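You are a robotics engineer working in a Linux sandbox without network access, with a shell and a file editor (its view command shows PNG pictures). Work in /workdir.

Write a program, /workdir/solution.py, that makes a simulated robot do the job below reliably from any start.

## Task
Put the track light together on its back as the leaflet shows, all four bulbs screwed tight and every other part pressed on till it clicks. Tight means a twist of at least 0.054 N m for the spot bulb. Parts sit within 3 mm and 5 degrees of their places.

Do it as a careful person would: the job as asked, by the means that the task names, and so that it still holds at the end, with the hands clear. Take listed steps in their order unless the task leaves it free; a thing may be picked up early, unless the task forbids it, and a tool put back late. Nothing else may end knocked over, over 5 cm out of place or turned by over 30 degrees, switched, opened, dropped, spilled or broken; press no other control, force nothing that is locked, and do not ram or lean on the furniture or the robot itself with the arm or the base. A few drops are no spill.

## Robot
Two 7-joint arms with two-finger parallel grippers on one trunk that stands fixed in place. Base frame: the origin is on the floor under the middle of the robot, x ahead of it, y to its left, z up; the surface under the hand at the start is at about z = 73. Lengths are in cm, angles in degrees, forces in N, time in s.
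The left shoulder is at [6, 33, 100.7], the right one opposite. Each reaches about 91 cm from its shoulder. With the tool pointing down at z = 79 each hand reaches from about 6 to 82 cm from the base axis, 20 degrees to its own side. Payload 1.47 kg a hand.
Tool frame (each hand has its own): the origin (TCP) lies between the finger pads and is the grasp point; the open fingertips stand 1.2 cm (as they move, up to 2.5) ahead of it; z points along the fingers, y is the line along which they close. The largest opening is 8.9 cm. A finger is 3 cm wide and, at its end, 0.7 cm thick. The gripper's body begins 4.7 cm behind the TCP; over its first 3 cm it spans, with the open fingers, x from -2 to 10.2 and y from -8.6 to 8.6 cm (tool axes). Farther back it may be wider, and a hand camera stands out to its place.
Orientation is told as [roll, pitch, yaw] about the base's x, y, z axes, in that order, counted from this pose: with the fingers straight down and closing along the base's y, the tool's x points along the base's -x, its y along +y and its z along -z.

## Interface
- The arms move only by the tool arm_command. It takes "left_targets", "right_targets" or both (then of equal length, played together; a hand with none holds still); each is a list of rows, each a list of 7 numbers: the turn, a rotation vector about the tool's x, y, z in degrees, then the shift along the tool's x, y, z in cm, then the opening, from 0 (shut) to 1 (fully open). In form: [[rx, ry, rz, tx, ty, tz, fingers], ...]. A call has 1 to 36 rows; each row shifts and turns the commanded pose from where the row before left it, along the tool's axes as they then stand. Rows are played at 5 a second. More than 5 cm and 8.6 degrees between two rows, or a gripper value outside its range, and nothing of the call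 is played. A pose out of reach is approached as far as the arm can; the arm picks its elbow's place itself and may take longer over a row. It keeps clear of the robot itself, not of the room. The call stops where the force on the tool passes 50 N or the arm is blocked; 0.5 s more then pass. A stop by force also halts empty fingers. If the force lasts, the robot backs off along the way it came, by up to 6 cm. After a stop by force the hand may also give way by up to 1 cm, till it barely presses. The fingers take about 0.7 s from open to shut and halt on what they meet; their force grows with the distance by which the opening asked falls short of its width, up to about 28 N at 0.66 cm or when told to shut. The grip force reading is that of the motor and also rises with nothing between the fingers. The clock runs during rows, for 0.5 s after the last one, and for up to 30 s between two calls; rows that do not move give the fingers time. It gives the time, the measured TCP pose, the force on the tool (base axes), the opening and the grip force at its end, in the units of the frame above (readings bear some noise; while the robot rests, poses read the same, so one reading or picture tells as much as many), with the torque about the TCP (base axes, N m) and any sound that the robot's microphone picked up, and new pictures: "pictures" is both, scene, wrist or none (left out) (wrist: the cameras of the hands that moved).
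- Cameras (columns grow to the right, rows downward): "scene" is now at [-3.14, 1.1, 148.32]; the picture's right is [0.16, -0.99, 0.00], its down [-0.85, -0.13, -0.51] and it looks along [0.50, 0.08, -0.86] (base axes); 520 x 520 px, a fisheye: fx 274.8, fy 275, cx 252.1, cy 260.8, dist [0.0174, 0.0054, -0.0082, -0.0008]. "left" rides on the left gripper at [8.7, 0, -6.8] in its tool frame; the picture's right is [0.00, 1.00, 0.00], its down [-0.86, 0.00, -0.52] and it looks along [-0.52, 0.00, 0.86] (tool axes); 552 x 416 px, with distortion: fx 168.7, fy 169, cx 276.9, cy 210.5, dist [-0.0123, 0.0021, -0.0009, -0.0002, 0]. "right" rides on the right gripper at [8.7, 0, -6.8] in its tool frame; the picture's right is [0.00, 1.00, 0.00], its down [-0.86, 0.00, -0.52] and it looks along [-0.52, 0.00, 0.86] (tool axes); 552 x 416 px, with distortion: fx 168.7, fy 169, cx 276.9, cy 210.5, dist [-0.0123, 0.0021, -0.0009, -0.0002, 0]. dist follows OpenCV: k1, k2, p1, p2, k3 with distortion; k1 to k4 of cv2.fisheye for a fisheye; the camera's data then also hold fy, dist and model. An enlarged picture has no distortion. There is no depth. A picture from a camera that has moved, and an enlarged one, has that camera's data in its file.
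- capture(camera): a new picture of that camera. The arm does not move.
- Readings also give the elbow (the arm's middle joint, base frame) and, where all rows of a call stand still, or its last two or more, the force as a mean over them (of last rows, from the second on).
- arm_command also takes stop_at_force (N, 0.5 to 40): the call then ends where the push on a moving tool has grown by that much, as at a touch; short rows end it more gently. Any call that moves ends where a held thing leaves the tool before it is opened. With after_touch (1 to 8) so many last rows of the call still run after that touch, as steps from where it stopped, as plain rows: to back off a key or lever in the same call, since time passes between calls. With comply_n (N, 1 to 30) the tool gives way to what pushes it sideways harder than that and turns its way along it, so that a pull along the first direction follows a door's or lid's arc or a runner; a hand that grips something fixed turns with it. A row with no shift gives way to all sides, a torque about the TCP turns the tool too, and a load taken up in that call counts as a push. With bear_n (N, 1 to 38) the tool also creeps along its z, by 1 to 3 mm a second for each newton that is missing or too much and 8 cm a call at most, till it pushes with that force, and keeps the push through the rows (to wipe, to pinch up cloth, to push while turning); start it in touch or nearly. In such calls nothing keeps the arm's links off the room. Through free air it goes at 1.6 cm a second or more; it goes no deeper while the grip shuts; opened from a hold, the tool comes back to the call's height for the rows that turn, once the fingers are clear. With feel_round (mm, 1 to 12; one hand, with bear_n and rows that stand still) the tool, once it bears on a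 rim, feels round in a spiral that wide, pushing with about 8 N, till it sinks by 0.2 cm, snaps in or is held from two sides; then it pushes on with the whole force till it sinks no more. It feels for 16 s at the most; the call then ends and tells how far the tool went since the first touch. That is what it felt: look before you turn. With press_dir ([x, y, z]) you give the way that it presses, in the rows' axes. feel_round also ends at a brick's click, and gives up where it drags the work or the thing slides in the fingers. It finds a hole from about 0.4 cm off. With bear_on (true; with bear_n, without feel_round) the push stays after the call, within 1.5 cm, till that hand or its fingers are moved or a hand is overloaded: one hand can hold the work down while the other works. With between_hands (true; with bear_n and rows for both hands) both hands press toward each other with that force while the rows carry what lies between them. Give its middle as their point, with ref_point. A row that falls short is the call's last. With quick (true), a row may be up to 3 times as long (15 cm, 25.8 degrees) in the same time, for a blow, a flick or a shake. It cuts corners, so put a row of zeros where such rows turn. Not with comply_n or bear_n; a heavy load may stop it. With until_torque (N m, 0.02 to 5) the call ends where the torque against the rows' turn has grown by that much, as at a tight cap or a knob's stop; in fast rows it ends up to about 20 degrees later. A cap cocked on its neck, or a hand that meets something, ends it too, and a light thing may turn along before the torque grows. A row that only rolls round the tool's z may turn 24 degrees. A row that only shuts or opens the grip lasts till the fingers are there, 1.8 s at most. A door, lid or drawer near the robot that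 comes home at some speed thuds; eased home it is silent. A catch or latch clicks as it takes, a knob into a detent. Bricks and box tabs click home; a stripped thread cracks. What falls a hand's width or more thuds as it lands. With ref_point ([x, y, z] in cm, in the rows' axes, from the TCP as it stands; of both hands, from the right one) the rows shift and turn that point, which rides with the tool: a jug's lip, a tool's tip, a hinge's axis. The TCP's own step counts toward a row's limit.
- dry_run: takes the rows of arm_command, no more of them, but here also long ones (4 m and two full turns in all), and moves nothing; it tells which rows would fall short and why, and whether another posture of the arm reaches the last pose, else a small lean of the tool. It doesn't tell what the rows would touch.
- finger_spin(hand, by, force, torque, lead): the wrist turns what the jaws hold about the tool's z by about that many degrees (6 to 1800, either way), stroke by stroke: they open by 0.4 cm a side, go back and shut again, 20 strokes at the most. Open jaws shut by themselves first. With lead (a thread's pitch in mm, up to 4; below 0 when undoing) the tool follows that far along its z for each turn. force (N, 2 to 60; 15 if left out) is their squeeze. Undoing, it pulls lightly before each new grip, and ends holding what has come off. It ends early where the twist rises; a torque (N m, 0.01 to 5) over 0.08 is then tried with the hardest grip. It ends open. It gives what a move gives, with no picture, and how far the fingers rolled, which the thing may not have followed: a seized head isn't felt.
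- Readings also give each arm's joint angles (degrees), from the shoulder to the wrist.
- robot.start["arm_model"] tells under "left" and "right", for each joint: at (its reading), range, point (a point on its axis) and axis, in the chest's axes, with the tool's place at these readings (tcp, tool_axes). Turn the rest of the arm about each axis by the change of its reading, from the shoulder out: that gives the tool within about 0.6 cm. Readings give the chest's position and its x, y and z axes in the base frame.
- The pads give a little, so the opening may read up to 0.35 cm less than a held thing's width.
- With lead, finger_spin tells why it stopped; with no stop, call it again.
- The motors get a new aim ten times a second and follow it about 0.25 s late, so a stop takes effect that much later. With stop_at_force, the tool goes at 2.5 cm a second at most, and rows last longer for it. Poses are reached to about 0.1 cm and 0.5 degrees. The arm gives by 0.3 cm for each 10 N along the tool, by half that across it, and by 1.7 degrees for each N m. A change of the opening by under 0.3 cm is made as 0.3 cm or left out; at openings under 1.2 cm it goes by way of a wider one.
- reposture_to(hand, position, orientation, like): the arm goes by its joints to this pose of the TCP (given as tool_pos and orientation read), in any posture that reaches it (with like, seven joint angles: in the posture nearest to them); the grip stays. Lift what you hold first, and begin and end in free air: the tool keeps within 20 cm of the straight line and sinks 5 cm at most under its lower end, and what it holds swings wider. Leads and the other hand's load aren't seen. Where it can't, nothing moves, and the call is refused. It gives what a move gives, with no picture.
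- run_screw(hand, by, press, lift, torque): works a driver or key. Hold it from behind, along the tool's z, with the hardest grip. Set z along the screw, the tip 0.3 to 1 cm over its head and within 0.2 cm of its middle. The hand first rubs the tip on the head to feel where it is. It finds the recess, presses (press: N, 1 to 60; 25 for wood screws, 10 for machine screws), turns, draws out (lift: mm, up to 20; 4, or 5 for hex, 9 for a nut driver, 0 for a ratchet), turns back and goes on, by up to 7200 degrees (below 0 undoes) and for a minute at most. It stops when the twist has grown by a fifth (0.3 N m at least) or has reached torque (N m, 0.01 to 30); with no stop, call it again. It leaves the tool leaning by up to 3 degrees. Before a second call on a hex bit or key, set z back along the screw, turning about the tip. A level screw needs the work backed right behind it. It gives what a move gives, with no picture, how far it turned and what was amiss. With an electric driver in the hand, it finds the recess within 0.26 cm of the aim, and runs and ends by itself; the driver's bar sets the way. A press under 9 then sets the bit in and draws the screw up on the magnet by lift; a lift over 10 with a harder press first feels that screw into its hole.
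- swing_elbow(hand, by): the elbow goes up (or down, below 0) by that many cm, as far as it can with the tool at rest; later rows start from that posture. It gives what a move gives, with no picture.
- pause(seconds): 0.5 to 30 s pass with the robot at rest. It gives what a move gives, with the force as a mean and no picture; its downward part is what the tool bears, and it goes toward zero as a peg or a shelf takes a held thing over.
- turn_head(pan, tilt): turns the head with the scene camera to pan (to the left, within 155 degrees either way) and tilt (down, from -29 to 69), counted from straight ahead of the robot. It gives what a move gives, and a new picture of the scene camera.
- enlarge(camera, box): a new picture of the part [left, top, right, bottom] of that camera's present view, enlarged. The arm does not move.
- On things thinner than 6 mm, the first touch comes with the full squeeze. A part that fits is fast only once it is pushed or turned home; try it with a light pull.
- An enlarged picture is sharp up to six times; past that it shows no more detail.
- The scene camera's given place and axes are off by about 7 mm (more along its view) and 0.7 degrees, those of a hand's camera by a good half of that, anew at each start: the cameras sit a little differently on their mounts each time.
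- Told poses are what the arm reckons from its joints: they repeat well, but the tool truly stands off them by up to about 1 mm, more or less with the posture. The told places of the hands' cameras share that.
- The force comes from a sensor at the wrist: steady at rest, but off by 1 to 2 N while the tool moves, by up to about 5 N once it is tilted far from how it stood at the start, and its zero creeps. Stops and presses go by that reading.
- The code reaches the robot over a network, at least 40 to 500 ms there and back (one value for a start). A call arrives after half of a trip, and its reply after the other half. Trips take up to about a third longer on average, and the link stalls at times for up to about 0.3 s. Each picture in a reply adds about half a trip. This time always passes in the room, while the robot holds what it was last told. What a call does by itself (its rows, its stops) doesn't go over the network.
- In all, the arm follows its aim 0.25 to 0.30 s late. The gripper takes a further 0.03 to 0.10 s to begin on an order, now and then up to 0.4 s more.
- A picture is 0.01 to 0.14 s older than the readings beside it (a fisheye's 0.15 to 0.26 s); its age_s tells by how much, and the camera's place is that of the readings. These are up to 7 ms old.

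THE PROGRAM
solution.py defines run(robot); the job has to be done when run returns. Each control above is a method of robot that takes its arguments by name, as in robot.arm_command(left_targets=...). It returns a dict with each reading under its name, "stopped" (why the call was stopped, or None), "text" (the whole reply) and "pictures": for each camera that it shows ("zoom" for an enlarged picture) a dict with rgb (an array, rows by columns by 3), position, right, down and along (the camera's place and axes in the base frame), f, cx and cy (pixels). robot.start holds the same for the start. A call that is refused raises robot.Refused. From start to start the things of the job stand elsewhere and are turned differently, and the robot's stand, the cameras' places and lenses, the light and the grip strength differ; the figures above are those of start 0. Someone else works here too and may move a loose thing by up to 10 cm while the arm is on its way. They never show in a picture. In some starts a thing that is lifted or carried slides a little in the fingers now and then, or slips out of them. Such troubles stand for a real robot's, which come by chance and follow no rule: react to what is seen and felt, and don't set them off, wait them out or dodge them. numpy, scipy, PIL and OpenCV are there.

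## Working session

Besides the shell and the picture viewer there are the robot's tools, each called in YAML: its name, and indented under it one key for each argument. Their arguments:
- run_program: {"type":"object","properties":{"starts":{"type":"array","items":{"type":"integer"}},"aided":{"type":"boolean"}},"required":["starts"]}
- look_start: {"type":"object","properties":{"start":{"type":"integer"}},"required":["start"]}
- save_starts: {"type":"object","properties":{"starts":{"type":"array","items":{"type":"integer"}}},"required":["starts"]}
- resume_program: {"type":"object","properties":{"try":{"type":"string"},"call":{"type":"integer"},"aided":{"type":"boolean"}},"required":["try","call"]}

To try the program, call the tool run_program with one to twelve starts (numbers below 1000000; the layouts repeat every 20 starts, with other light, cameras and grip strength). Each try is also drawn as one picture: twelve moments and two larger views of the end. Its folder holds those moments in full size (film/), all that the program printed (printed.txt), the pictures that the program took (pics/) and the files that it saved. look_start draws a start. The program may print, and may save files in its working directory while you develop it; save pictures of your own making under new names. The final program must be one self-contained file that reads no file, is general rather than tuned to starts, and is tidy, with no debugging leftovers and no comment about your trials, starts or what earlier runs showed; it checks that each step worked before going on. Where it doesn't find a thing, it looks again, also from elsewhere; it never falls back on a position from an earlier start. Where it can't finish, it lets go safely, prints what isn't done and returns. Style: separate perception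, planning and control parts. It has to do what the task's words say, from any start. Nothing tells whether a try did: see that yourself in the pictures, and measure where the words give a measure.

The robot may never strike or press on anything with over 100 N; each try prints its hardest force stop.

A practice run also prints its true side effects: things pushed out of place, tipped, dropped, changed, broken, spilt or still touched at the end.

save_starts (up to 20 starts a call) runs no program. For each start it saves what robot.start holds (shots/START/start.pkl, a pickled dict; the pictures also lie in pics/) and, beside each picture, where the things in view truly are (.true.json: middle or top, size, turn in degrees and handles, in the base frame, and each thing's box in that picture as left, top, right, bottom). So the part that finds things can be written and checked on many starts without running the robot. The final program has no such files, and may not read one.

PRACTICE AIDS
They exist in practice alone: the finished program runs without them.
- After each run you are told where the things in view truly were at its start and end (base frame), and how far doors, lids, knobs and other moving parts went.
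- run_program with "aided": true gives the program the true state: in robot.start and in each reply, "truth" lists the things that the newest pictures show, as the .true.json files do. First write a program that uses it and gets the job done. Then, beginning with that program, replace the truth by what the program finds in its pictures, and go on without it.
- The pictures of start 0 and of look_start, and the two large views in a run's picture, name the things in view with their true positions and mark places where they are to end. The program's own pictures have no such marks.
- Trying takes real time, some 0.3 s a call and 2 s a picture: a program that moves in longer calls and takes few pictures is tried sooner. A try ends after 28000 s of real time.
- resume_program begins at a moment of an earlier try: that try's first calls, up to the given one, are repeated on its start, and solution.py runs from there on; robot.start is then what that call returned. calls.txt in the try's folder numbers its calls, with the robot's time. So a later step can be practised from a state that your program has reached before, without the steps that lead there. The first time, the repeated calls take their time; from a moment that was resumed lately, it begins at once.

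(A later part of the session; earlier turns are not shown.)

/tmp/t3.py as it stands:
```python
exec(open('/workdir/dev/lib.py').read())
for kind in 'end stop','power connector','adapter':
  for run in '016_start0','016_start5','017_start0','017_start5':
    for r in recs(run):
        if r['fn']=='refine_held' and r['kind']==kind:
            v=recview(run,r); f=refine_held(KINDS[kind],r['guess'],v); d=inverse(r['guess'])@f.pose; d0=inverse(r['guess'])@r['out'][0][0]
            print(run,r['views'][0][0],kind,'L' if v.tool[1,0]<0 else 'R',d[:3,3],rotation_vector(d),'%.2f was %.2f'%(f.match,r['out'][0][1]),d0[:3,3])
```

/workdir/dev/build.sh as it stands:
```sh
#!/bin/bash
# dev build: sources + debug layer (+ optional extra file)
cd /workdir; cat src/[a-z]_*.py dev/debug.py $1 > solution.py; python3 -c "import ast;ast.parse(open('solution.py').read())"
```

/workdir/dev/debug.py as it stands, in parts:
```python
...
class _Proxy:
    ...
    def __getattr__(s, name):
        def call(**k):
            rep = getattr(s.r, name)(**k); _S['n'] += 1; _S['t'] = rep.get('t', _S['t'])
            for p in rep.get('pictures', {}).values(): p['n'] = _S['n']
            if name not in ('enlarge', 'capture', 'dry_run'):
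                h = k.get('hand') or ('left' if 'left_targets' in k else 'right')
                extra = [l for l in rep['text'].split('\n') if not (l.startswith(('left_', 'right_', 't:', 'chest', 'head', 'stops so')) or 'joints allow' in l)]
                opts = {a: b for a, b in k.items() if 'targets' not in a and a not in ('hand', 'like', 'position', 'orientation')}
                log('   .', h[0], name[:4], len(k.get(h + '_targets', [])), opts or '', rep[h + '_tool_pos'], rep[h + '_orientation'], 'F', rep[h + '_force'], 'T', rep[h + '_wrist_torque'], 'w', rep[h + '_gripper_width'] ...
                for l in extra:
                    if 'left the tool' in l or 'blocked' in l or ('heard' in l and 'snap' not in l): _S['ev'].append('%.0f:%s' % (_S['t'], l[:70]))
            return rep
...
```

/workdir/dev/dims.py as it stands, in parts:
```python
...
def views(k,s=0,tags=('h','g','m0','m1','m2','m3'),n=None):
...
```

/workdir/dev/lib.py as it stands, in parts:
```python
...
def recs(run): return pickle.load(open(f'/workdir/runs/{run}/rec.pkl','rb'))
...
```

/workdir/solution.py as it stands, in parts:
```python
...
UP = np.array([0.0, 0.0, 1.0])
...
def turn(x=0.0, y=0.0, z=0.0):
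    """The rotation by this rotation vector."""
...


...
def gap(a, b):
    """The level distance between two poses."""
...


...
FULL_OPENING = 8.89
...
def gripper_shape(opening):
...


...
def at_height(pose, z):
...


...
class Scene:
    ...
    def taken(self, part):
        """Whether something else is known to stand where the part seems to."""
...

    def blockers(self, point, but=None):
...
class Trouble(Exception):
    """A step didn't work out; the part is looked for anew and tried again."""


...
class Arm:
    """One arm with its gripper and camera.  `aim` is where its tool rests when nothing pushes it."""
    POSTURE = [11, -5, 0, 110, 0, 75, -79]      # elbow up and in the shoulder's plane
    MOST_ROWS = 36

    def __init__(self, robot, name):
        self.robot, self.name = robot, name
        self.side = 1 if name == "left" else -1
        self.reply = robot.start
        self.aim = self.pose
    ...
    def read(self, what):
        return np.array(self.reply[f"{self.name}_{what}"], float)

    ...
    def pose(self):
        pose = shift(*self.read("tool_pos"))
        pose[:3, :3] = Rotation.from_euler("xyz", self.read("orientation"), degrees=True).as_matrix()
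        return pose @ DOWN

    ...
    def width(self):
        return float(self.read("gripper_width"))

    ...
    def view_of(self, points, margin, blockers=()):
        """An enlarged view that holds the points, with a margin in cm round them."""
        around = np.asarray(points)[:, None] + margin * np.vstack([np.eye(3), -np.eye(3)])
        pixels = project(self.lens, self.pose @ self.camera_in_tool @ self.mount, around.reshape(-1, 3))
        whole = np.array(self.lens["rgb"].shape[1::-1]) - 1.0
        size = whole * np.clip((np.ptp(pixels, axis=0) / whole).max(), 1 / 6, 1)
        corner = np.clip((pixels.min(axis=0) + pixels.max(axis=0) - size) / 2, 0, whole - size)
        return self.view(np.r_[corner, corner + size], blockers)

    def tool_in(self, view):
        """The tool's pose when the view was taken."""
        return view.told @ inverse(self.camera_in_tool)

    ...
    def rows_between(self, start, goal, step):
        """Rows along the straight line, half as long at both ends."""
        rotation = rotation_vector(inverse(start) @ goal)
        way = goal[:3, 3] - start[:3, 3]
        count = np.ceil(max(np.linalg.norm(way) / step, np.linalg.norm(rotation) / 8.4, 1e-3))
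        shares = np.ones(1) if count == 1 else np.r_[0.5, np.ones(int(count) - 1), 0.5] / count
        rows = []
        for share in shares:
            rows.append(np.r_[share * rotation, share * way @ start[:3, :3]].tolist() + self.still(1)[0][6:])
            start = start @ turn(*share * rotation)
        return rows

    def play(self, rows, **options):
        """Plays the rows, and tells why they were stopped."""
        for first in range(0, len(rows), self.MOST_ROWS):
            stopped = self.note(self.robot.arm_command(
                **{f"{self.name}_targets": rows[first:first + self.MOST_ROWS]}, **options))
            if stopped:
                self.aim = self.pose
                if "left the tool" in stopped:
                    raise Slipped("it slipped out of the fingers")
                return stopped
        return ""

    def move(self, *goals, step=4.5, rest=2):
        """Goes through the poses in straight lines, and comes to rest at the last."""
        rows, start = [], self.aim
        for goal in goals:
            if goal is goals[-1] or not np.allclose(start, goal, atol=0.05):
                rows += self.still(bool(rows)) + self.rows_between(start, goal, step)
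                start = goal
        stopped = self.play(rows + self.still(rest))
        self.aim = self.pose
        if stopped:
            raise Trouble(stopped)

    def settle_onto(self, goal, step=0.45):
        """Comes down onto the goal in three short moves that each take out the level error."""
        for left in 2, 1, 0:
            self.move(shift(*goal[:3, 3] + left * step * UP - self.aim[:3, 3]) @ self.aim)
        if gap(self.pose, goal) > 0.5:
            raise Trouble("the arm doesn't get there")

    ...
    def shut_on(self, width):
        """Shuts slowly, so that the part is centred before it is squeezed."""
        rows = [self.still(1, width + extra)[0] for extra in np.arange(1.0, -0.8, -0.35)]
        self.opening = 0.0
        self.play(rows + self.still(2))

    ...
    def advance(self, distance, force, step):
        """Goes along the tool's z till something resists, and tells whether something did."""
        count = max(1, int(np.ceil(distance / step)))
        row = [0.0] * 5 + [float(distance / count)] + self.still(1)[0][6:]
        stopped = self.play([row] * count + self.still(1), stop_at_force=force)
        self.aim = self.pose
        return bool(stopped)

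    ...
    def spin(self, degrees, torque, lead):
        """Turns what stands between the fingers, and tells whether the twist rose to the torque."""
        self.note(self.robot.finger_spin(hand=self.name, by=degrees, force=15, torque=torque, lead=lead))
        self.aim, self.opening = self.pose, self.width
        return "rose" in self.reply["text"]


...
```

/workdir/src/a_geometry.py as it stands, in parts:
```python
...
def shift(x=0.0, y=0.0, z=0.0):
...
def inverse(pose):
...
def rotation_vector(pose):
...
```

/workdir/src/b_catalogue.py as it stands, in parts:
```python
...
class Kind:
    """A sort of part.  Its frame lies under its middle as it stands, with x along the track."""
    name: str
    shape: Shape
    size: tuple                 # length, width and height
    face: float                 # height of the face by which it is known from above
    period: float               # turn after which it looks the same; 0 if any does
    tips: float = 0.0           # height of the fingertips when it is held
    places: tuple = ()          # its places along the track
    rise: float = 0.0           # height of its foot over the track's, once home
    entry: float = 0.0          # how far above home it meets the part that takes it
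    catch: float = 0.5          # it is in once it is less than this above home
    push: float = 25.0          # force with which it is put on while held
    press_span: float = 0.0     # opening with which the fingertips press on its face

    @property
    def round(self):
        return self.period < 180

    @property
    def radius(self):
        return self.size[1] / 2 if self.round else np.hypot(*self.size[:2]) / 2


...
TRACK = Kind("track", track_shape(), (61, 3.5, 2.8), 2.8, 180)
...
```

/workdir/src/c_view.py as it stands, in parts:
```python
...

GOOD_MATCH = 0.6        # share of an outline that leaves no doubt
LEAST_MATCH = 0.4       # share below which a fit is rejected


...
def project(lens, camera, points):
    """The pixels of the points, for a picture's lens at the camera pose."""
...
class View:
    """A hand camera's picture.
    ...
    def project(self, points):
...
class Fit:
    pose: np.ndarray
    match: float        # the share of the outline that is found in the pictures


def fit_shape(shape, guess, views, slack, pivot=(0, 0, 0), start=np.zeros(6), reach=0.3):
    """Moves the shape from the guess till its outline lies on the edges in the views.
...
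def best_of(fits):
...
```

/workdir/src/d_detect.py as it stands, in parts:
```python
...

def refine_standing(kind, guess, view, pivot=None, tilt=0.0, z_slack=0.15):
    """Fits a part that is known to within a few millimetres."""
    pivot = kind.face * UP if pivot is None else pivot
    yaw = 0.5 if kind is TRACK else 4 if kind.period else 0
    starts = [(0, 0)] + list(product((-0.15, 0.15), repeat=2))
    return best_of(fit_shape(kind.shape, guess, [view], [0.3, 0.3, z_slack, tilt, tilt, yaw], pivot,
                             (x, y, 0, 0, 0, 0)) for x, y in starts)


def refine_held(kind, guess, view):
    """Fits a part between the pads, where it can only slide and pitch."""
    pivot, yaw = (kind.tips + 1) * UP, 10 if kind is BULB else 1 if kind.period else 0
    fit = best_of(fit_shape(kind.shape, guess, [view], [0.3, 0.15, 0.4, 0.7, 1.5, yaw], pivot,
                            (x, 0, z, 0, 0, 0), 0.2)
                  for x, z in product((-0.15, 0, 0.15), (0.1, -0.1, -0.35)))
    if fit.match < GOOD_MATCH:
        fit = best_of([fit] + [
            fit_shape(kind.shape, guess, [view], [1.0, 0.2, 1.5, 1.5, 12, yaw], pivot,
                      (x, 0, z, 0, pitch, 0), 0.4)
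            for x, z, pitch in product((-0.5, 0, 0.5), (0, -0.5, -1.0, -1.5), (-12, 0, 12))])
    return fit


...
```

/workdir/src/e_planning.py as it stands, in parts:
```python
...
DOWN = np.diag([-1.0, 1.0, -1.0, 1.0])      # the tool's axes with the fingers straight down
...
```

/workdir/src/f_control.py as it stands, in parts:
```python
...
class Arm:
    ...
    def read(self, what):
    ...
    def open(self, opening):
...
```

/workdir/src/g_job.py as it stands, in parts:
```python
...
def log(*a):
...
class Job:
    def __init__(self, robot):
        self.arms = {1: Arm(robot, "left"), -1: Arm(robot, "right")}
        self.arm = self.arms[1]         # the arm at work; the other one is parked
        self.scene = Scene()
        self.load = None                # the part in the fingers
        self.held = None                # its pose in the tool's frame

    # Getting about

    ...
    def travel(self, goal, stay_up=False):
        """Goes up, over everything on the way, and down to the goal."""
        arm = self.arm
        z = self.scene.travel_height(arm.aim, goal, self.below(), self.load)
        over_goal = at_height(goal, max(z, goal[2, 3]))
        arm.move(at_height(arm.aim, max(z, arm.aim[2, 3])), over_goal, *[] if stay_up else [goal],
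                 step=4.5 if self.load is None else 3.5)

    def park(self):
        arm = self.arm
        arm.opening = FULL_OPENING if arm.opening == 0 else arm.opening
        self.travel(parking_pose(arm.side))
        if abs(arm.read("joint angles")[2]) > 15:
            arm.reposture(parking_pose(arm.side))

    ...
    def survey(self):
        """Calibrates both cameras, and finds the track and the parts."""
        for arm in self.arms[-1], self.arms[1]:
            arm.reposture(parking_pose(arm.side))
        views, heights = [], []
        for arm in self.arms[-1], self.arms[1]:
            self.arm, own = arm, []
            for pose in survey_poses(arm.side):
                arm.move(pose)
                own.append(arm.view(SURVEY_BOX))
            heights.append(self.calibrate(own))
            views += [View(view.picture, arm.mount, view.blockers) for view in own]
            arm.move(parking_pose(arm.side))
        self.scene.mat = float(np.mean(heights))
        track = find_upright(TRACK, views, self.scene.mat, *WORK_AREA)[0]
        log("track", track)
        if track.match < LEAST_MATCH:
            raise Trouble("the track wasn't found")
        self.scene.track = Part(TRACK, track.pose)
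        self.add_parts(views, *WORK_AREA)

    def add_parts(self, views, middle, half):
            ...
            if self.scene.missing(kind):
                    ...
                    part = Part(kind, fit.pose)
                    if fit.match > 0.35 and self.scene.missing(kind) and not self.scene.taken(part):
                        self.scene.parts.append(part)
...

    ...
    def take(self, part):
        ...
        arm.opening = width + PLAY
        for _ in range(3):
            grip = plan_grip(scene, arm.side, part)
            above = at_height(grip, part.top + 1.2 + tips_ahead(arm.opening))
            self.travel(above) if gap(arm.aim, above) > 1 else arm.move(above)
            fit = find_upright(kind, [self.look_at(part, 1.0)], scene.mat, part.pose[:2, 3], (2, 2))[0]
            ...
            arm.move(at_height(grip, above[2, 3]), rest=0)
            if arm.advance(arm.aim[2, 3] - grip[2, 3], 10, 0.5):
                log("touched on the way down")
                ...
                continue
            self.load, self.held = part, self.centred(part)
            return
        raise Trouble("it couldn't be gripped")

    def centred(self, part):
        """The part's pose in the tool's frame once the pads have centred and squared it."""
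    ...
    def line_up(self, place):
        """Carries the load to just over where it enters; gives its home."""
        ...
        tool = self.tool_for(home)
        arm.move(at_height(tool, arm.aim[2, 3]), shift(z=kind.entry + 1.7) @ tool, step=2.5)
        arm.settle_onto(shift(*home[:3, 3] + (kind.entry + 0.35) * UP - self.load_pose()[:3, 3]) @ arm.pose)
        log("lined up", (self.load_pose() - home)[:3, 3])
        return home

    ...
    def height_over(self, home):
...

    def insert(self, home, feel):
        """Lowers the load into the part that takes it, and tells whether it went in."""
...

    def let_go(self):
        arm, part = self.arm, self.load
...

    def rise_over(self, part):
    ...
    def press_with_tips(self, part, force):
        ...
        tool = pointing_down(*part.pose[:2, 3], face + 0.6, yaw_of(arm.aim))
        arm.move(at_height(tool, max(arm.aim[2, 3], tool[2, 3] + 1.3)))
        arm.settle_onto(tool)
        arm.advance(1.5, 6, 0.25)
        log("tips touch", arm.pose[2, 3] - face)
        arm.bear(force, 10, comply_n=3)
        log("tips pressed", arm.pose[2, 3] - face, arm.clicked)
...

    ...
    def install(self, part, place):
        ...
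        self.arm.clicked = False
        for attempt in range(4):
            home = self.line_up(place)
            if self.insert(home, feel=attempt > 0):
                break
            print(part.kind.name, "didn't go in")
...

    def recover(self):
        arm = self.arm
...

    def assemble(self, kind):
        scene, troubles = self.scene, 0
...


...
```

```bash
cd /workdir && cat > /tmp/t4.py <<'E'
exec(open('/workdir/dev/lib.py').read())
import re
for run in '016_start0','017_start0','017_start5':
    poses={}
    for l in open(f'/workdir/runs/{run}/log.txt'):
        m=re.match(r'\s*[\d.]+ #(\d+)    \. (\w) .*?(\[[-\d., ]+\]) (\[[-\d., ]+\]) F',l)
        if m:
            p=shift(*eval(m[3])); p[:3,:3]=Rotation.from_euler('xyz',eval(m[4]),degrees=True).as_matrix(); poses[int(m[1])]=(m[2],p@DOWN)
    out={}
    for r in recs(run):
        if len(r['views'])>1: continue
        n,m,bl=r['views'][0]; k=max(i for i in poses if i<n); s,p=poses[k]
        d=inverse(p)@bl[-1]; out.setdefault(s,{})[n]=np.r_[d[:3,3],rotation_vector(d)]
    for s in out:
        a=np.array(list(out[s].values())); print(run,s,len(a),a.mean(0),a.std(0))
E
python3 /tmp/t4.py
```

```text
016_start0 r 29 [ 0.099 -0.06   0.005  0.073 -0.046  0.035] [0.015 0.02  0.018 0.034 0.033 0.034]
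016_start0 l 20 [ 0.046 -0.045 -0.016 -0.071 -0.097  0.042] [0.022 0.016 0.019 0.043 0.037 0.043]
017_start0 r 62 [ 0.095 -0.066  0.011  0.075 -0.044  0.032] [0.024 0.025 0.015 0.038 0.041 0.027]
017_start0 l 71 [ 0.046 -0.047 -0.028 -0.066 -0.121  0.054] [0.019 0.018 0.013 0.029 0.037 0.027]
017_start5 r 52 [-0.091 -0.013  0.006  0.004 -0.115 -0.032] [0.019 0.02  0.017 0.037 0.033 0.025]
017_start5 l 94 [-0.051 -0.001  0.018 -0.051 -0.036  0.06 ] [0.018 0.017 0.017 0.032 0.039 0.035]
```

```bash
cd /workdir
cat > src/f_control.py <<'E'


# ==================================================================================================
# Control
# ==================================================================================================

class Trouble(Exception):
    """A step didn't work out; the part is looked for anew and tried again."""


class Arm:
    """One arm with its gripper and camera.  `aim` is where its tool rests when nothing pushes it."""
    POSTURE = [11, -5, 0, 110, 0, 75, -79]      # elbow up and in the shoulder's plane
    MOST_ROWS = 36

    def __init__(self, robot, name):
        self.robot, self.name = robot, name
        self.side = 1 if name == "left" else -1
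        self.reply = robot.start
        self.aim = self.pose
        self.opening = FULL_OPENING     # as asked; 0 while a part is held
        self.clicked = False
        self.lens = robot.start["pictures"][name]
        self.camera_places = []         # the camera's told place in the tool's frame, view by view
        self.mount = np.eye(4)

    # Readings

    def read(self, what):
        return np.array(self.reply[f"{self.name}_{what}"], float)

    @property
    def pose(self):
        pose = shift(*self.read("tool_pos"))
        pose[:3, :3] = Rotation.from_euler("xyz", self.read("orientation"), degrees=True).as_matrix()
        return pose @ DOWN

    @property
    def width(self):
        return float(self.read("gripper_width"))

    @property
    def camera_in_tool(self):
        return np.mean(self.camera_places, axis=0)

    def call(self, control, **arguments):
        """Runs one of the robot's controls, and tells why it was stopped."""
        try:
            self.reply = control(**arguments)
        except self.robot.Refused as refusal:
            raise Trouble(f"the robot refused: {refusal}") from refusal
        self.aim = self.pose
        self.clicked |= any(line.startswith("heard") and ("snap" in line or "click" in line)
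                            for line in self.reply["text"].splitlines())
        return self.reply["stopped"] or ""

    def view(self, box, blockers=()):
        picture = self.robot.enlarge(camera=self.name, box=[int(v) for v in box])["pictures"]["zoom"]
        view = View(picture, self.mount, blockers)
        self.camera_places.append(inverse(self.pose) @ view.told)
        view.blockers.append((gripper_shape(self.width), self.tool_in(view)))
        return view

    def view_of(self, points, margin, blockers=()):
        """An enlarged view that holds the points, with a margin in cm round them."""
        around = np.asarray(points)[:, None] + margin * np.vstack([np.eye(3), -np.eye(3)])
        pixels = project(self.lens, self.pose @ self.camera_in_tool @ self.mount, around.reshape(-1, 3))
        whole = np.array(self.lens["rgb"].shape[1::-1]) - 1.0
        size = whole * np.clip((np.ptp(pixels, axis=0) / whole).max(), 1 / 6, 1)
        corner = np.clip((pixels.min(axis=0) + pixels.max(axis=0) - size) / 2, 0, whole - size)
        return self.view(np.r_[corner, corner + size], blockers)

    def tool_in(self, view):
        """The tool's pose when the view was taken."""
        return view.told @ inverse(self.camera_in_tool)

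    # Rows

    def row(self, rotation=(0, 0, 0), step=(0, 0, 0), opening=None):
        share = np.clip((self.opening if opening is None else opening) / FULL_OPENING, 0, 1)
        return np.r_[rotation, step, share].tolist()

    def rows_between(self, start, goal, step):
        """Rows along the straight line, half as long at both ends."""
        rotation = rotation_vector(inverse(start) @ goal)
        way = goal[:3, 3] - start[:3, 3]
        count = np.ceil(max(np.linalg.norm(way) / step, np.linalg.norm(rotation) / 8.4, 1e-3))
        shares = np.ones(1) if count == 1 else np.r_[0.5, np.ones(int(count) - 1), 0.5] / count
        rows = []
        for share in shares:
            rows.append(self.row(share * rotation, share * way @ start[:3, :3]))
            start = start @ turn(*share * rotation)
        return rows

    def play(self, rows, **options):
        """Plays the rows, and tells why they were stopped."""
        for first in range(0, len(rows), self.MOST_ROWS):
            stopped = self.call(self.robot.arm_command, **options,
                                **{f"{self.name}_targets": rows[first:first + self.MOST_ROWS]})
            if "left the tool" in stopped and self.opening == 0:
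                raise Trouble("it slipped out of the fingers")
            if stopped:
                return stopped
        return ""

    # Free moves

    def move(self, *goals, step=4.5, rest=2, guarded=False):
        """Goes through the poses in straight lines, and comes to rest at the last."""
        rows, start = [], self.aim
        for goal in goals:
            if goal is goals[-1] or not np.allclose(start, goal, atol=0.05):
                rows += [self.row()] * bool(rows) + self.rows_between(start, goal, step)
                start = goal
        stopped = self.play(rows + [self.row()] * rest, **{"stop_at_force": 10} if guarded else {})
        if "left the tool" in stopped:      # the open fingers have only come off something
            self.move(goals[-1], step=step, rest=rest, guarded=guarded)
        elif stopped:
            raise Trouble(stopped)

    def settle_onto(self, goal):
        """Comes down onto the goal in three guarded moves that take out the level error."""
        self.move(shift(z=1.0) @ goal, step=2.0, guarded=True)
        for over, gain in (0.5, 0.9), (0.0, 0.5):
            error = goal[:3, 3] + over * UP - self.aim[:3, 3]
            self.move(shift(*error * [gain, gain, 1]) @ self.aim, guarded=True)
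        if gap(self.pose, goal) > 0.4:
            raise Trouble("the arm doesn't get there")

    def reposture(self, goal):
        angles = Rotation.from_matrix((goal @ DOWN)[:3, :3]).as_euler("xyz", degrees=True)
        self.call(self.robot.reposture_to, hand=self.name, position=goal[:3, 3].tolist(),
                  orientation=angles.tolist(), like=self.POSTURE)

    # Fingers

    def open(self, opening):
        self.opening = min(opening, FULL_OPENING)
        self.play([self.row()] * 3)

    def shut_on(self, width):
        """Shuts slowly, so that the part is centred before it is squeezed."""
        rows = [self.row(opening=width + extra) for extra in np.arange(1.0, -0.8, -0.35)]
        self.play(rows + [self.row(opening=0)] * 2)
        self.opening = 0

    # Moves in touch

    @property
    def down(self):
        """Straight down, in the tool's axes."""
        return -self.aim[2, :3]

    def lower(self, distance, force, step):
        """Goes straight down till something resists, and tells whether something did."""
        count = max(1, int(np.ceil(distance / step)))
        rows = [self.row(step=self.down * distance / count)] * count
        return bool(self.play(rows + [self.row()], stop_at_force=force))

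    def rub(self, radius, force):
        """Circles twice under a light push, so that the load slides off a bevel into its hole."""
        steps = np.arange(13)
        radii = radius * np.clip(np.minimum(steps / 3, (12 - steps) / 2), 0, 1)
        path = radii[:, None] * np.c_[np.cos(steps * np.pi / 3), np.sin(steps * np.pi / 3), 0 * steps]
        rows = [self.row(step=step @ self.aim[:3, :3]) for step in np.diff(path, axis=0)]
        self.play([self.row()] * 2 + rows + [self.row()], bear_n=force, press_dir=self.down.tolist())

    def bear(self, force, rows):
        """Pushes straight down with that force, and gives way sideways."""
        self.play([self.row()] * rows, bear_n=force, comply_n=3, press_dir=self.down.tolist())

    def spin(self, degrees, torque, lead):
        """Turns what stands between the fingers, and tells whether the twist rose to the torque."""
        stopped = self.call(self.robot.finger_spin, hand=self.name, by=degrees, force=15,
                            torque=torque, lead=lead)
        self.opening = self.width
        return "rose" in stopped + self.reply["text"]
E
python3 - <<'E'
p='/workdir/src/d_detect.py'; s=open(p).read()
old=s[s.index('def refine_standing'):s.index('def refine_held')]
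new='''def refine_standing(kind, guess, view, pivot=None, tilt=0.0, z_slack=0.15):
    """Fits a part that is known to within a few millimetres, or failing that a centimetre."""
    pivot = kind.face * UP if pivot is None else pivot
    yaw = 0.5 if kind is TRACK else 4 if kind.period else 0

    def fits(spread, starts):
        return [fit_shape(kind.shape, guess, [view], [spread, spread, z_slack, tilt, tilt, yaw],
                          pivot, (x, y, 0, 0, 0, 0)) for x, y in starts]

    fit = best_of(fits(0.3, [(0, 0)] + list(product((-0.15, 0.15), repeat=2))))
    if fit.match < GOOD_MATCH:
        fit = best_of([fit] + fits(1.0, product(np.linspace(-0.9, 0.9, 5), repeat=2)))
    return fit


'''
s=s.replace(old,new); open(p,'w').write(s)
p='/workdir/src/c_view.py'; s=open(p).read()
s=s.replace('''GOOD_MATCH = 0.6        # share of an outline that leaves no doubt
LEAST_MATCH = 0.4       # share below which a fit is rejected
''','''GOOD_MATCH = 0.65       # share of an outline that leaves no doubt
NEAR_MATCH = 0.5        # share below which a fit from close by is rejected
FAR_MATCH = 0.35        # and one from afar
''')
open(p,'w').write(s)
p='/workdir/src/b_catalogue.py'; s=open(p).read()
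s=s.replace('catch: float = 0.5 ','catch: float = 0.85').replace('press_span: float = 0.0 ','press_span: float = 1.4 ')
open(p,'w').write(s)

p='/workdir/src/g_job.py'; s=open(p).read()
s=s.replace('''        arm.move(at_height(arm.aim, max(z, arm.aim[2, 3])), over_goal, *[] if stay_up else [goal],
                 step=4.5 if self.load is None else 3.5)
''','''        arm.move(at_height(arm.aim, max(z, arm.aim[2, 3])), over_goal,
                 step=4.5 if self.load is None else 3.5, rest=1 if not stay_up else 2)
        if not stay_up and z > goal[2, 3]:
            arm.move(goal, step=2.0, guarded=True)
''')
s=s.replace("        arm.opening = FULL_OPENING if arm.opening == 0 else arm.opening\n","")
s=s.replace('track.match < LEAST_MATCH','track.match < FAR_MATCH').replace('fit.match > 0.35','fit.match > FAR_MATCH').replace('LEAST_MATCH','NEAR_MATCH')
s=s.replace('''            if fit.match > NEAR_MATCH:
                sightings''','''            if fit.match > FAR_MATCH:
                sightings''')
s=s.replace('if arm.advance(arm.aim[2, 3] - grip[2, 3], 10, 0.5):','if arm.lower(arm.aim[2, 3] - grip[2, 3], 10, 0.5):')
s=s.replace('''            self.load, self.held = part, self.centred(part)
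''','''            self.load, self.held, self.origin = part, self.centred(part), part.pose
''')
s=s.replace('''        self.held = None                # its pose in the tool's frame
''','''        self.held = None                # its pose in the tool's frame
        self.origin = None              # where it was taken from
''')
old=s[s.index('        arm.move(at_height(tool, arm.aim[2, 3]), shift(z=kind.entry + 1.7)'):s.index('        log("lined up"')]
s=s.replace(old,'''        arm.move(at_height(tool, arm.aim[2, 3]), step=2.5, rest=0)
        arm.settle_onto(shift(z=kind.entry + 0.3) @ tool)
''')
old=s[s.index('    def insert'):s.index('    def let_go')]
new='''    def insert(self, home):
        """Lowers the load into the part that takes it, and tells whether it went in."""
        arm, kind = self.arm, self.load.kind
        off = lambda: (self.height_over(home), "off", (arm.pose @ self.held - home)[:2, 3], arm.clicked)
        if kind.entry < 3 or not arm.lower(self.height_over(home) - 1.5, 6, 0.45):
            arm.lower(self.height_over(home) + 0.3, 5, 0.22)
        log("touch", *off())
        for radius in 0.14, 0.28, 0.42:
            if self.height_over(home) > kind.catch:
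                arm.rub(radius, 5)
                log("rubbed", radius, *off())
        if self.height_over(home) > kind.catch:
            return False
        arm.bear(kind.push, 10 if kind.push > 10 else 5)
        log("press", *off())
        return True

'''
s=s.replace(old,new)
s=s.replace('''        arm.move(at_height(tool, max(arm.aim[2, 3], tool[2, 3] + 1.3)))
        arm.settle_onto(tool)
        arm.advance(1.5, 6, 0.25)
''','''        arm.move(at_height(tool, max(arm.aim[2, 3], tool[2, 3] + 1.0)), rest=1)
        arm.settle_onto(tool)
        arm.lower(1.5, 6, 0.25)
''').replace("arm.bear(force, 10, comply_n=3)","arm.bear(force, 10)")
s=s.replace('''        for attempt in range(4):
            home = self.line_up(place)
            if self.insert(home, feel=attempt > 0):
''','''        for _ in range(3):
            home = self.line_up(place)
            if self.insert(home):
''')
old=s[s.index('    def recover'):s.index('    def assemble')]
new='''    def set_down(self):
        """Stands what the fingers still hold where it was taken from."""
        arm, part = self.arm, self.load
        tool = self.origin @ inverse(self.held)
        self.travel(shift(z=1.5) @ tool)
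        arm.lower(2.0, 4, 0.3)
        self.let_go()
        self.rise_over(part)

    def recover(self):
        """Frees the hand after a trouble, and forgets where its load is."""
        arm, part = self.arm, self.load
        if part is not None:
            log("recover: width", arm.width, "tool", arm.pose)
            if abs(arm.width - part.kind.size[1]) < 0.35:
                try:
                    self.set_down()
                    return
                except Trouble as trouble:
                    print("set down:", trouble)
            arm.view((0, 0, 551, 415))
            self.scene.parts.remove(part)
            self.load = None
            arm.open(FULL_OPENING)

'''
s=s.replace(old,new)
open(p,'w').write(s)
E
dev/build.sh; grep -n "advance\|move_exactly\|Slipped\|\.still(" solution.py
```

```text
(no output)
```

```bash
cd /workdir && echo "LEAFLET_ORDER = (STOP, CONNECTOR)" > /tmp/x.py && dev/build.sh /tmp/x.py
```

```text
(no output)
```

run_program:
  starts: [0,5]

```text
start 0: the program ran to its end; ended at 218 s after 113 calls; force stops 0; side effects: none; picture: runs/018_start0/film.png
truly, at the start (base frame, cm): end stop middle [70.8, 39.2, 76.2], turned -90.0 degrees; track adapter middle [54.5, 25.7, 78.8], turned -90.0 degrees; track adapter middle [54.5, -13.3, 78.8], turned -90.0 degrees; track adapter middle [54.5, -22.3, 78.8], turned -90.0 degrees; end stop middle [70.8, -35.8, 76.2], turned -90.0 degrees; lamp holder middle [45.5, 16.9, 77.2], turned -90.0 degrees; lamp holder middle [45.5, -4.1, 77.2], turned -90.0 degrees; power connector middle [63.0, 39.2, 76.2], turned -90.0 degrees; lamp holder middle [45.5, -13.5, 77.2], turned -90.0 degrees; spot bulb middle [45.5, 35.2, 78.3], turned -90.0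 degrees; connector cover middle [63.5, -36.6, 76.9], turned -90.0 degrees; spot bulb middle [45.5, -22.8, 78.3], turned -90.0 degrees; spot bulb middle [45.5, -31.8, 78.3], turned -90.0 degrees; lamp shade middle [54.5, 35.2, 77.7], turned -90.0 degrees; track adapter middle [54.5, 16.7, 78.8], turned -90.0 degrees; lamp shade middle [54.5, -3.8, 77.7], turned -90.0 degrees
truly, at the end (base frame, cm): end stop middle [66.0, 30.4, 77.6], turned -90.0 degrees; track adapter middle [54.5, 25.7, 78.8], turned -90.0 degrees; track adapter middle [54.5, -13.3, 78.8], turned -90.0 degrees; track adapter middle [54.5, -22.3, 78.8], turned -90.0 degrees; end stop middle [66.0, -27.0, 77.6], turned -90.0 degrees; lamp holder middle [45.5, 16.9, 77.2], turned -90.0 degrees; lamp holder middle [45.5, -4.1, 77.2], turned -90.0 degrees; power connector middle [66.0, 1.7, 77.6], turned -90.0 degrees; lamp holder middle [45.5, -13.5, 77.2], turned -90.0 degrees; spot bulb middle [45.5, 35.2, 78.3], turned -90.0 degrees; connector cover middle [63.5, -36.6, 76.9], turned -90.0 degrees; spot bulb middle [45.5, -22.8, 78.3], turned -90.0 degrees; spot bulb middle [45.5, -31.8, 78.3], turned -90.0 degrees; lamp shade middle [54.5, 35.2, 77.7], turned -90.0 degrees; track adapter middle [54.5, 16.7, 78.8], turned -90.0 degrees; lamp shade middle [54.5, -3.8, 77.7], turned -90.0 degrees
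cpu 32 []

start 5: the program ran to its end; ended at 227 s after 112 calls; force stops 0; side effects: none; picture: runs/018_start5/film.png
truly, at the start (base frame, cm): end stop middle [70.8, 39.2, 76.2], turned -90.0 degrees; track adapter middle [54.5, 25.7, 78.8], turned -90.0 degrees; track adapter middle [54.5, -13.3, 78.8], turned -90.0 degrees; track adapter middle [54.5, -22.3, 78.8], turned -90.0 degrees; end stop middle [70.8, -35.8, 76.2], turned -90.0 degrees; lamp holder middle [45.5, 16.9, 77.2], turned -90.0 degrees; lamp holder middle [45.5, -4.1, 77.2], turned -90.0 degrees; power connector middle [63.0, 39.2, 76.2], turned -90.0 degrees; lamp holder middle [45.5, -13.5, 77.2], turned -90.0 degrees; spot bulb middle [45.5, 35.2, 78.3], turned -90.0 degrees; connector cover middle [63.5, -36.6, 76.9], turned -90.0 degrees; spot bulb middle [45.5, -22.8, 78.3], turned -90.0 degrees; spot bulb middle [45.5, -31.8, 78.3], turned -90.0 degrees; lamp shade middle [54.5, 35.2, 77.7], turned -90.0 degrees; track adapter middle [54.5, 16.7, 78.8], turned -90.0 degrees; lamp shade middle [54.5, -3.8, 77.7], turned -90.0 degrees
truly, at the end (base frame, cm): end stop middle [65.9, 30.4, 77.6], turned -90.0 degrees; track adapter middle [54.5, 25.7, 78.8], turned -90.0 degrees; track adapter middle [54.5, -13.3, 78.8], turned -90.0 degrees; track adapter middle [54.5, -22.3, 78.8], turned -90.0 degrees; end stop middle [66.0, -27.0, 77.6], turned -90.0 degrees; lamp holder middle [45.5, 16.9, 77.2], turned -90.0 degrees; lamp holder middle [45.5, -4.1, 77.2], turned -90.0 degrees; power connector middle [66.0, 1.6, 77.6], turned -90.0 degrees; lamp holder middle [45.5, -13.5, 77.2], turned -90.0 degrees; spot bulb middle [45.5, 35.2, 78.3], turned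 -90.0 degrees; connector cover middle [63.5, -36.6, 76.9], turned -90.0 degrees; spot bulb middle [45.5, -22.8, 78.3], turned -90.0 degrees; spot bulb middle [45.5, -31.8, 78.3], turned -90.0 degrees; lamp shade middle [54.5, 35.2, 77.7], turned -90.0 degrees; track adapter middle [54.5, 16.7, 78.8], turned -90.0 degrees; lamp shade middle [54.5, -3.8, 77.7], turned -90.0 degrees
cpu 31 []
```

```bash
cd /workdir; for s in 0 5; do grep -v '   \. ' runs/018_start$s/log.txt | cut -c1-150 | grep -v -e found -e sighting -e ' above' -e between -e shut -e =====| sed -n 6,200p; done
```

```text
 104.1 #55 held <65.96 34.12 84.09 y90.0 t-0.0,-0.2> m=0.79 change <0.11 0.01 -0.10 y0.1 t-0.2,0.0>
 104.1 #56 base track <66.04 1.71 74.77 y90.1 t-0.0,-0.0> m=0.76 change [-0.07 -0.05 0.10]
 111.9 #60 lined up [0.05 -0.00 1.72]
 114.0 #61 touch 0.95 off [0.05 0.07] False
 117.6 #62 rubbed 0.14 0.94 off [0.06 0.08] False
 121.3 #63 rubbed 0.28 0.35 off [-0.08 0.10] False
 123.9 #64 press -0.16 off [0.02 0.12] True
 127.9 #67 inspect <66.00 30.43 76.11 y90.3 t0.0,-0.0> m=0.81 off [0.01 0.02 -0.06]
 127.9 #67 DONE end stop 28.70
 146.2 #77 held <66.13 -30.59 84.02 y90.0 t0.0,0.2> m=0.82 change <-0.13 -0.01 -0.09 y-0.1 t0.2,0.0>
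 146.2 #78 base track <66.08 1.72 74.81 y89.9 t-0.0,-0.0> m=0.78 change [-0.05 0.01 0.04]
 154.0 #82 lined up [0.02 -0.03 1.63]
 155.8 #83 touch 0.92 off [0.06 -0.10] False
 159.5 #84 rubbed 0.14 0.88 off [0.04 -0.15] False
 163.1 #85 rubbed 0.28 -0.07 off [0.05 -0.15] False
 165.7 #86 press -0.19 off [0.04 -0.17] True
 169.7 #89 inspect <66.04 -27.02 76.09 y89.7 t0.1,0.0> m=0.77 off [-0.00 -0.05 -0.12]
 169.7 #89 DONE end stop -28.70
 190.3 #100 held <66.05 5.23 84.24 y90.1 t0.3,-0.0> m=0.68 change <0.02 0.02 -0.00 y0.1 t-0.2,0.0>
 190.3 #101 base track <66.00 1.71 74.72 y90.1 t-0.0,-0.0> m=0.81 change [-0.08 -0.01 -0.09]
 198.2 #105 lined up [0.03 -0.03 1.73]
 200.1 #106 touch 1.05 off [0.02 0.06] False
 203.8 #107 rubbed 0.14 0.90 off [-0.01 0.04] False
 207.4 #108 rubbed 0.28 0.85 off [-0.01 0.05] False
 210.1 #109 press 0.05 off [0.01 0.05] True
 214.0 #112 inspect <66.01 1.75 76.16 y90.1 t-0.1,-0.1> m=0.85 off [0.01 0.04 0.04]
 214.0 #112 DONE power connector 0.00
 111.1 #55 held <65.92 33.96 84.10 y89.9 t-0.1,0.1> m=0.80 change <0.06 0.09 -0.08 y0.0 t0.1,0.0>
 111.1 #56 base track <65.93 1.68 74.76 y90.0 t-0.0,-0.0> m=0.74 change [-0.08 -0.03 0.09]
 119.4 #60 lined up [-0.02 0.04 1.69]
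 121.4 #61 touch 0.96 off [-0.05 0.07] False
 125.1 #62 rubbed 0.14 0.94 off [-0.01 0.08] False
 128.8 #63 rubbed 0.28 -0.01 off [-0.03 0.07] False
 131.5 #64 press -0.14 off [-0.03 0.09] True
 135.7 #67 inspect <65.85 30.42 76.11 y90.4 t-0.0,-0.0> m=0.82 off [-0.08 0.04 -0.05]
 135.7 #67 DONE end stop 28.70
 154.9 #77 held <65.86 -30.59 84.07 y89.5 t-0.3,-0.0> m=0.81 change <-0.10 0.05 -0.05 y-0.2 t0.1,0.2>
 154.9 #78 base track <66.01 1.64 74.78 y90.0 t-0.0,-0.0> m=0.74 change [0.06 -0.04 0.02]
 163.3 #82 lined up [0.03 -0.03 1.79]
 165.3 #83 touch 0.92 off [0.01 -0.05] False
 169.1 #84 rubbed 0.14 -0.00 off [0.04 -0.08] False
 171.8 #85 press -0.16 off [0.02 -0.09] True
 175.9 #88 inspect <65.99 -27.09 76.13 y89.9 t0.0,0.0> m=0.80 off [-0.00 -0.03 -0.05]
 175.9 #88 DONE end stop -28.70
 197.8 #99 held <65.92 5.13 84.24 y90.4 t-0.0,-0.3> m=0.77 change <-0.00 0.09 -0.04 y0.1 t-0.2,-0.0>
 197.8 #100 base track <65.88 1.67 74.73 y90.0 t-0.0,-0.0> m=0.78 change [-0.13 0.04 -0.05]
 206.4 #104 lined up [-0.06 -0.02 1.71]
 208.4 #105 touch 1.03 off [-0.01 0.02] False
 212.1 #106 rubbed 0.14 0.85 off [-0.03 0.07] False
 215.9 #107 rubbed 0.28 0.79 off [-0.04 0.07] False
 218.6 #108 press -0.06 off [-0.01 0.07] True
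 222.7 #111 inspect <65.84 1.72 76.12 y89.9 t-0.1,0.2> m=0.84 off [-0.03 0.05 -0.01]
 222.7 #111 DONE power connector 0.00
```

```bash
cd /workdir && python3 - <<'E'
p='/workdir/src/g_job.py'; s=open(p).read()
s=s.replace('''        for radius in 0.14, 0.28, 0.42:
            if self.height_over(home) > kind.catch:
                arm.rub(radius, 5)
                log("rubbed", radius, *off())
        if self.height_over(home) > kind.catch:
            return False
        arm.bear(kind.push, 10 if kind.push > 10 else 5)
        log("press", *off())
        return True
''','''        for radius in 0.22, 0.32, 0.42:
            if self.height_over(home) > kind.catch:
                arm.rub(radius, 4)
                log("rubbed", radius, *off())
        if self.height_over(home) < kind.catch + 0.25:
            arm.bear(kind.push, 10 if kind.push > 10 else 5)
            log("press", *off())
        if self.height_over(home) < kind.catch:
            return True
        arm.bear(2, 8)
        return False
''')
open(p,'w').write(s)
p='/workdir/src/d_detect.py'; s=open(p).read()
s=s.replace('''[0.3, 0.15, 0.4, 0.7, 1.5, yaw], pivot,
                            (x, 0, z, 0, 0, 0), 0.2)
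                  for x, z in product((-0.15, 0, 0.15), (0.1, -0.1, -0.35)))''','''[0.07, 0.15, 0.4, 0.7, 1.5, yaw], pivot,
                            (0, 0, z, 0, 0, 0), 0.2) for z in (0.2, 0, -0.2, -0.4))''')
open(p,'w').write(s)
p='/workdir/src/b_catalogue.py'; s=open(p).read()
s=s.replace('catch: float = 0.85','catch: float = 0.92')
open(p,'w').write(s)
p='/workdir/dev/debug.py'; s=open(p).read()
s=s.replace("if 'left the tool' in l or 'blocked' in l","if ('left the tool' in l and k.get(h+'_targets',[[1]])[0][-1]==0) or 'blocked' in l").replace("l[:70]","l[-60:] if 'heard' in l else l[14:55]")
open(p,'w').write(s)
E
python3 /tmp/t3.py | head -14 | cut -c1-120; dev/build.sh
```

```text
016_start0 54 end stop L [ 0.006  0.059 -0.054] [-0.067  0.064  0.098] 0.84 was 0.89 [ 0.04   0.057 -0.074]
016_start0 80 end stop R [-0.011 -0.108  0.083] [ 0.006 -0.254 -0.054] 0.70 was 0.85 [-0.191 -0.085 -0.046]
016_start5 54 end stop L [-0.004  0.077 -0.03 ] [-0.055 -0.002  0.076] 0.84 was 0.89 [ 0.017  0.08  -0.036]
016_start5 77 end stop R [ 0.016  0.056 -0.07 ] [-0.024  0.231  0.014] 0.80 was 0.87 [ 0.035  0.063 -0.043]
017_start0 54 end stop L [ 0.005  0.067 -0.006] [-0.074  0.409  0.074] 0.80 was 0.88 [ 0.105  0.055 -0.074]
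017_start0 73 end stop R [-0.022 -0.11   0.089] [ 0.024 -0.103  0.022] 0.69 was 0.84 [-0.216 -0.085 -0.053]
017_start0 82 end stop R [ 0.011 -0.002  0.008] [ 0.007 -0.098  0.031] 0.84 was 0.85 [-0.017 -0.001 -0.003]
017_start5 54 end stop L [ 0.006  0.04  -0.029] [-0.05   0.136 -0.014] 0.80 was 0.90 [ 0.041  0.04  -0.052]
017_start5 63 end stop L [-0.007 -0.003 -0.005] [-0.031  0.161 -0.032] 0.82 was 0.89 [ 0.012 -0.001 -0.014]
017_start5 82 end stop R [ 0.018  0.065 -0.073] [0.018 0.113 0.009] 0.82 was 0.87 [ 0.03   0.07  -0.057]
016_start0 103 power connector L [0.009 0.064 0.023] [0.015 0.177 0.237] 0.73 was 0.77 [ 0.055  0.063 -0.009]
016_start5 99 power connector L [-0.004  0.058 -0.038] [ 0.003 -0.328  0.198] 0.75 was 0.75 [-0.032  0.058 -0.017]
017_start0 101 power connector L [ 0.007  0.034 -0.005] [0.063 0.295 0.178] 0.74 was 0.80 [ 0.063  0.033 -0.044]
017_start5 106 power connector L [ 0.005  0.032 -0.023] [ 0.066 -0.284 -0.125] 0.67 was 0.69 [-0.012  0.031 -0.01 ]
```

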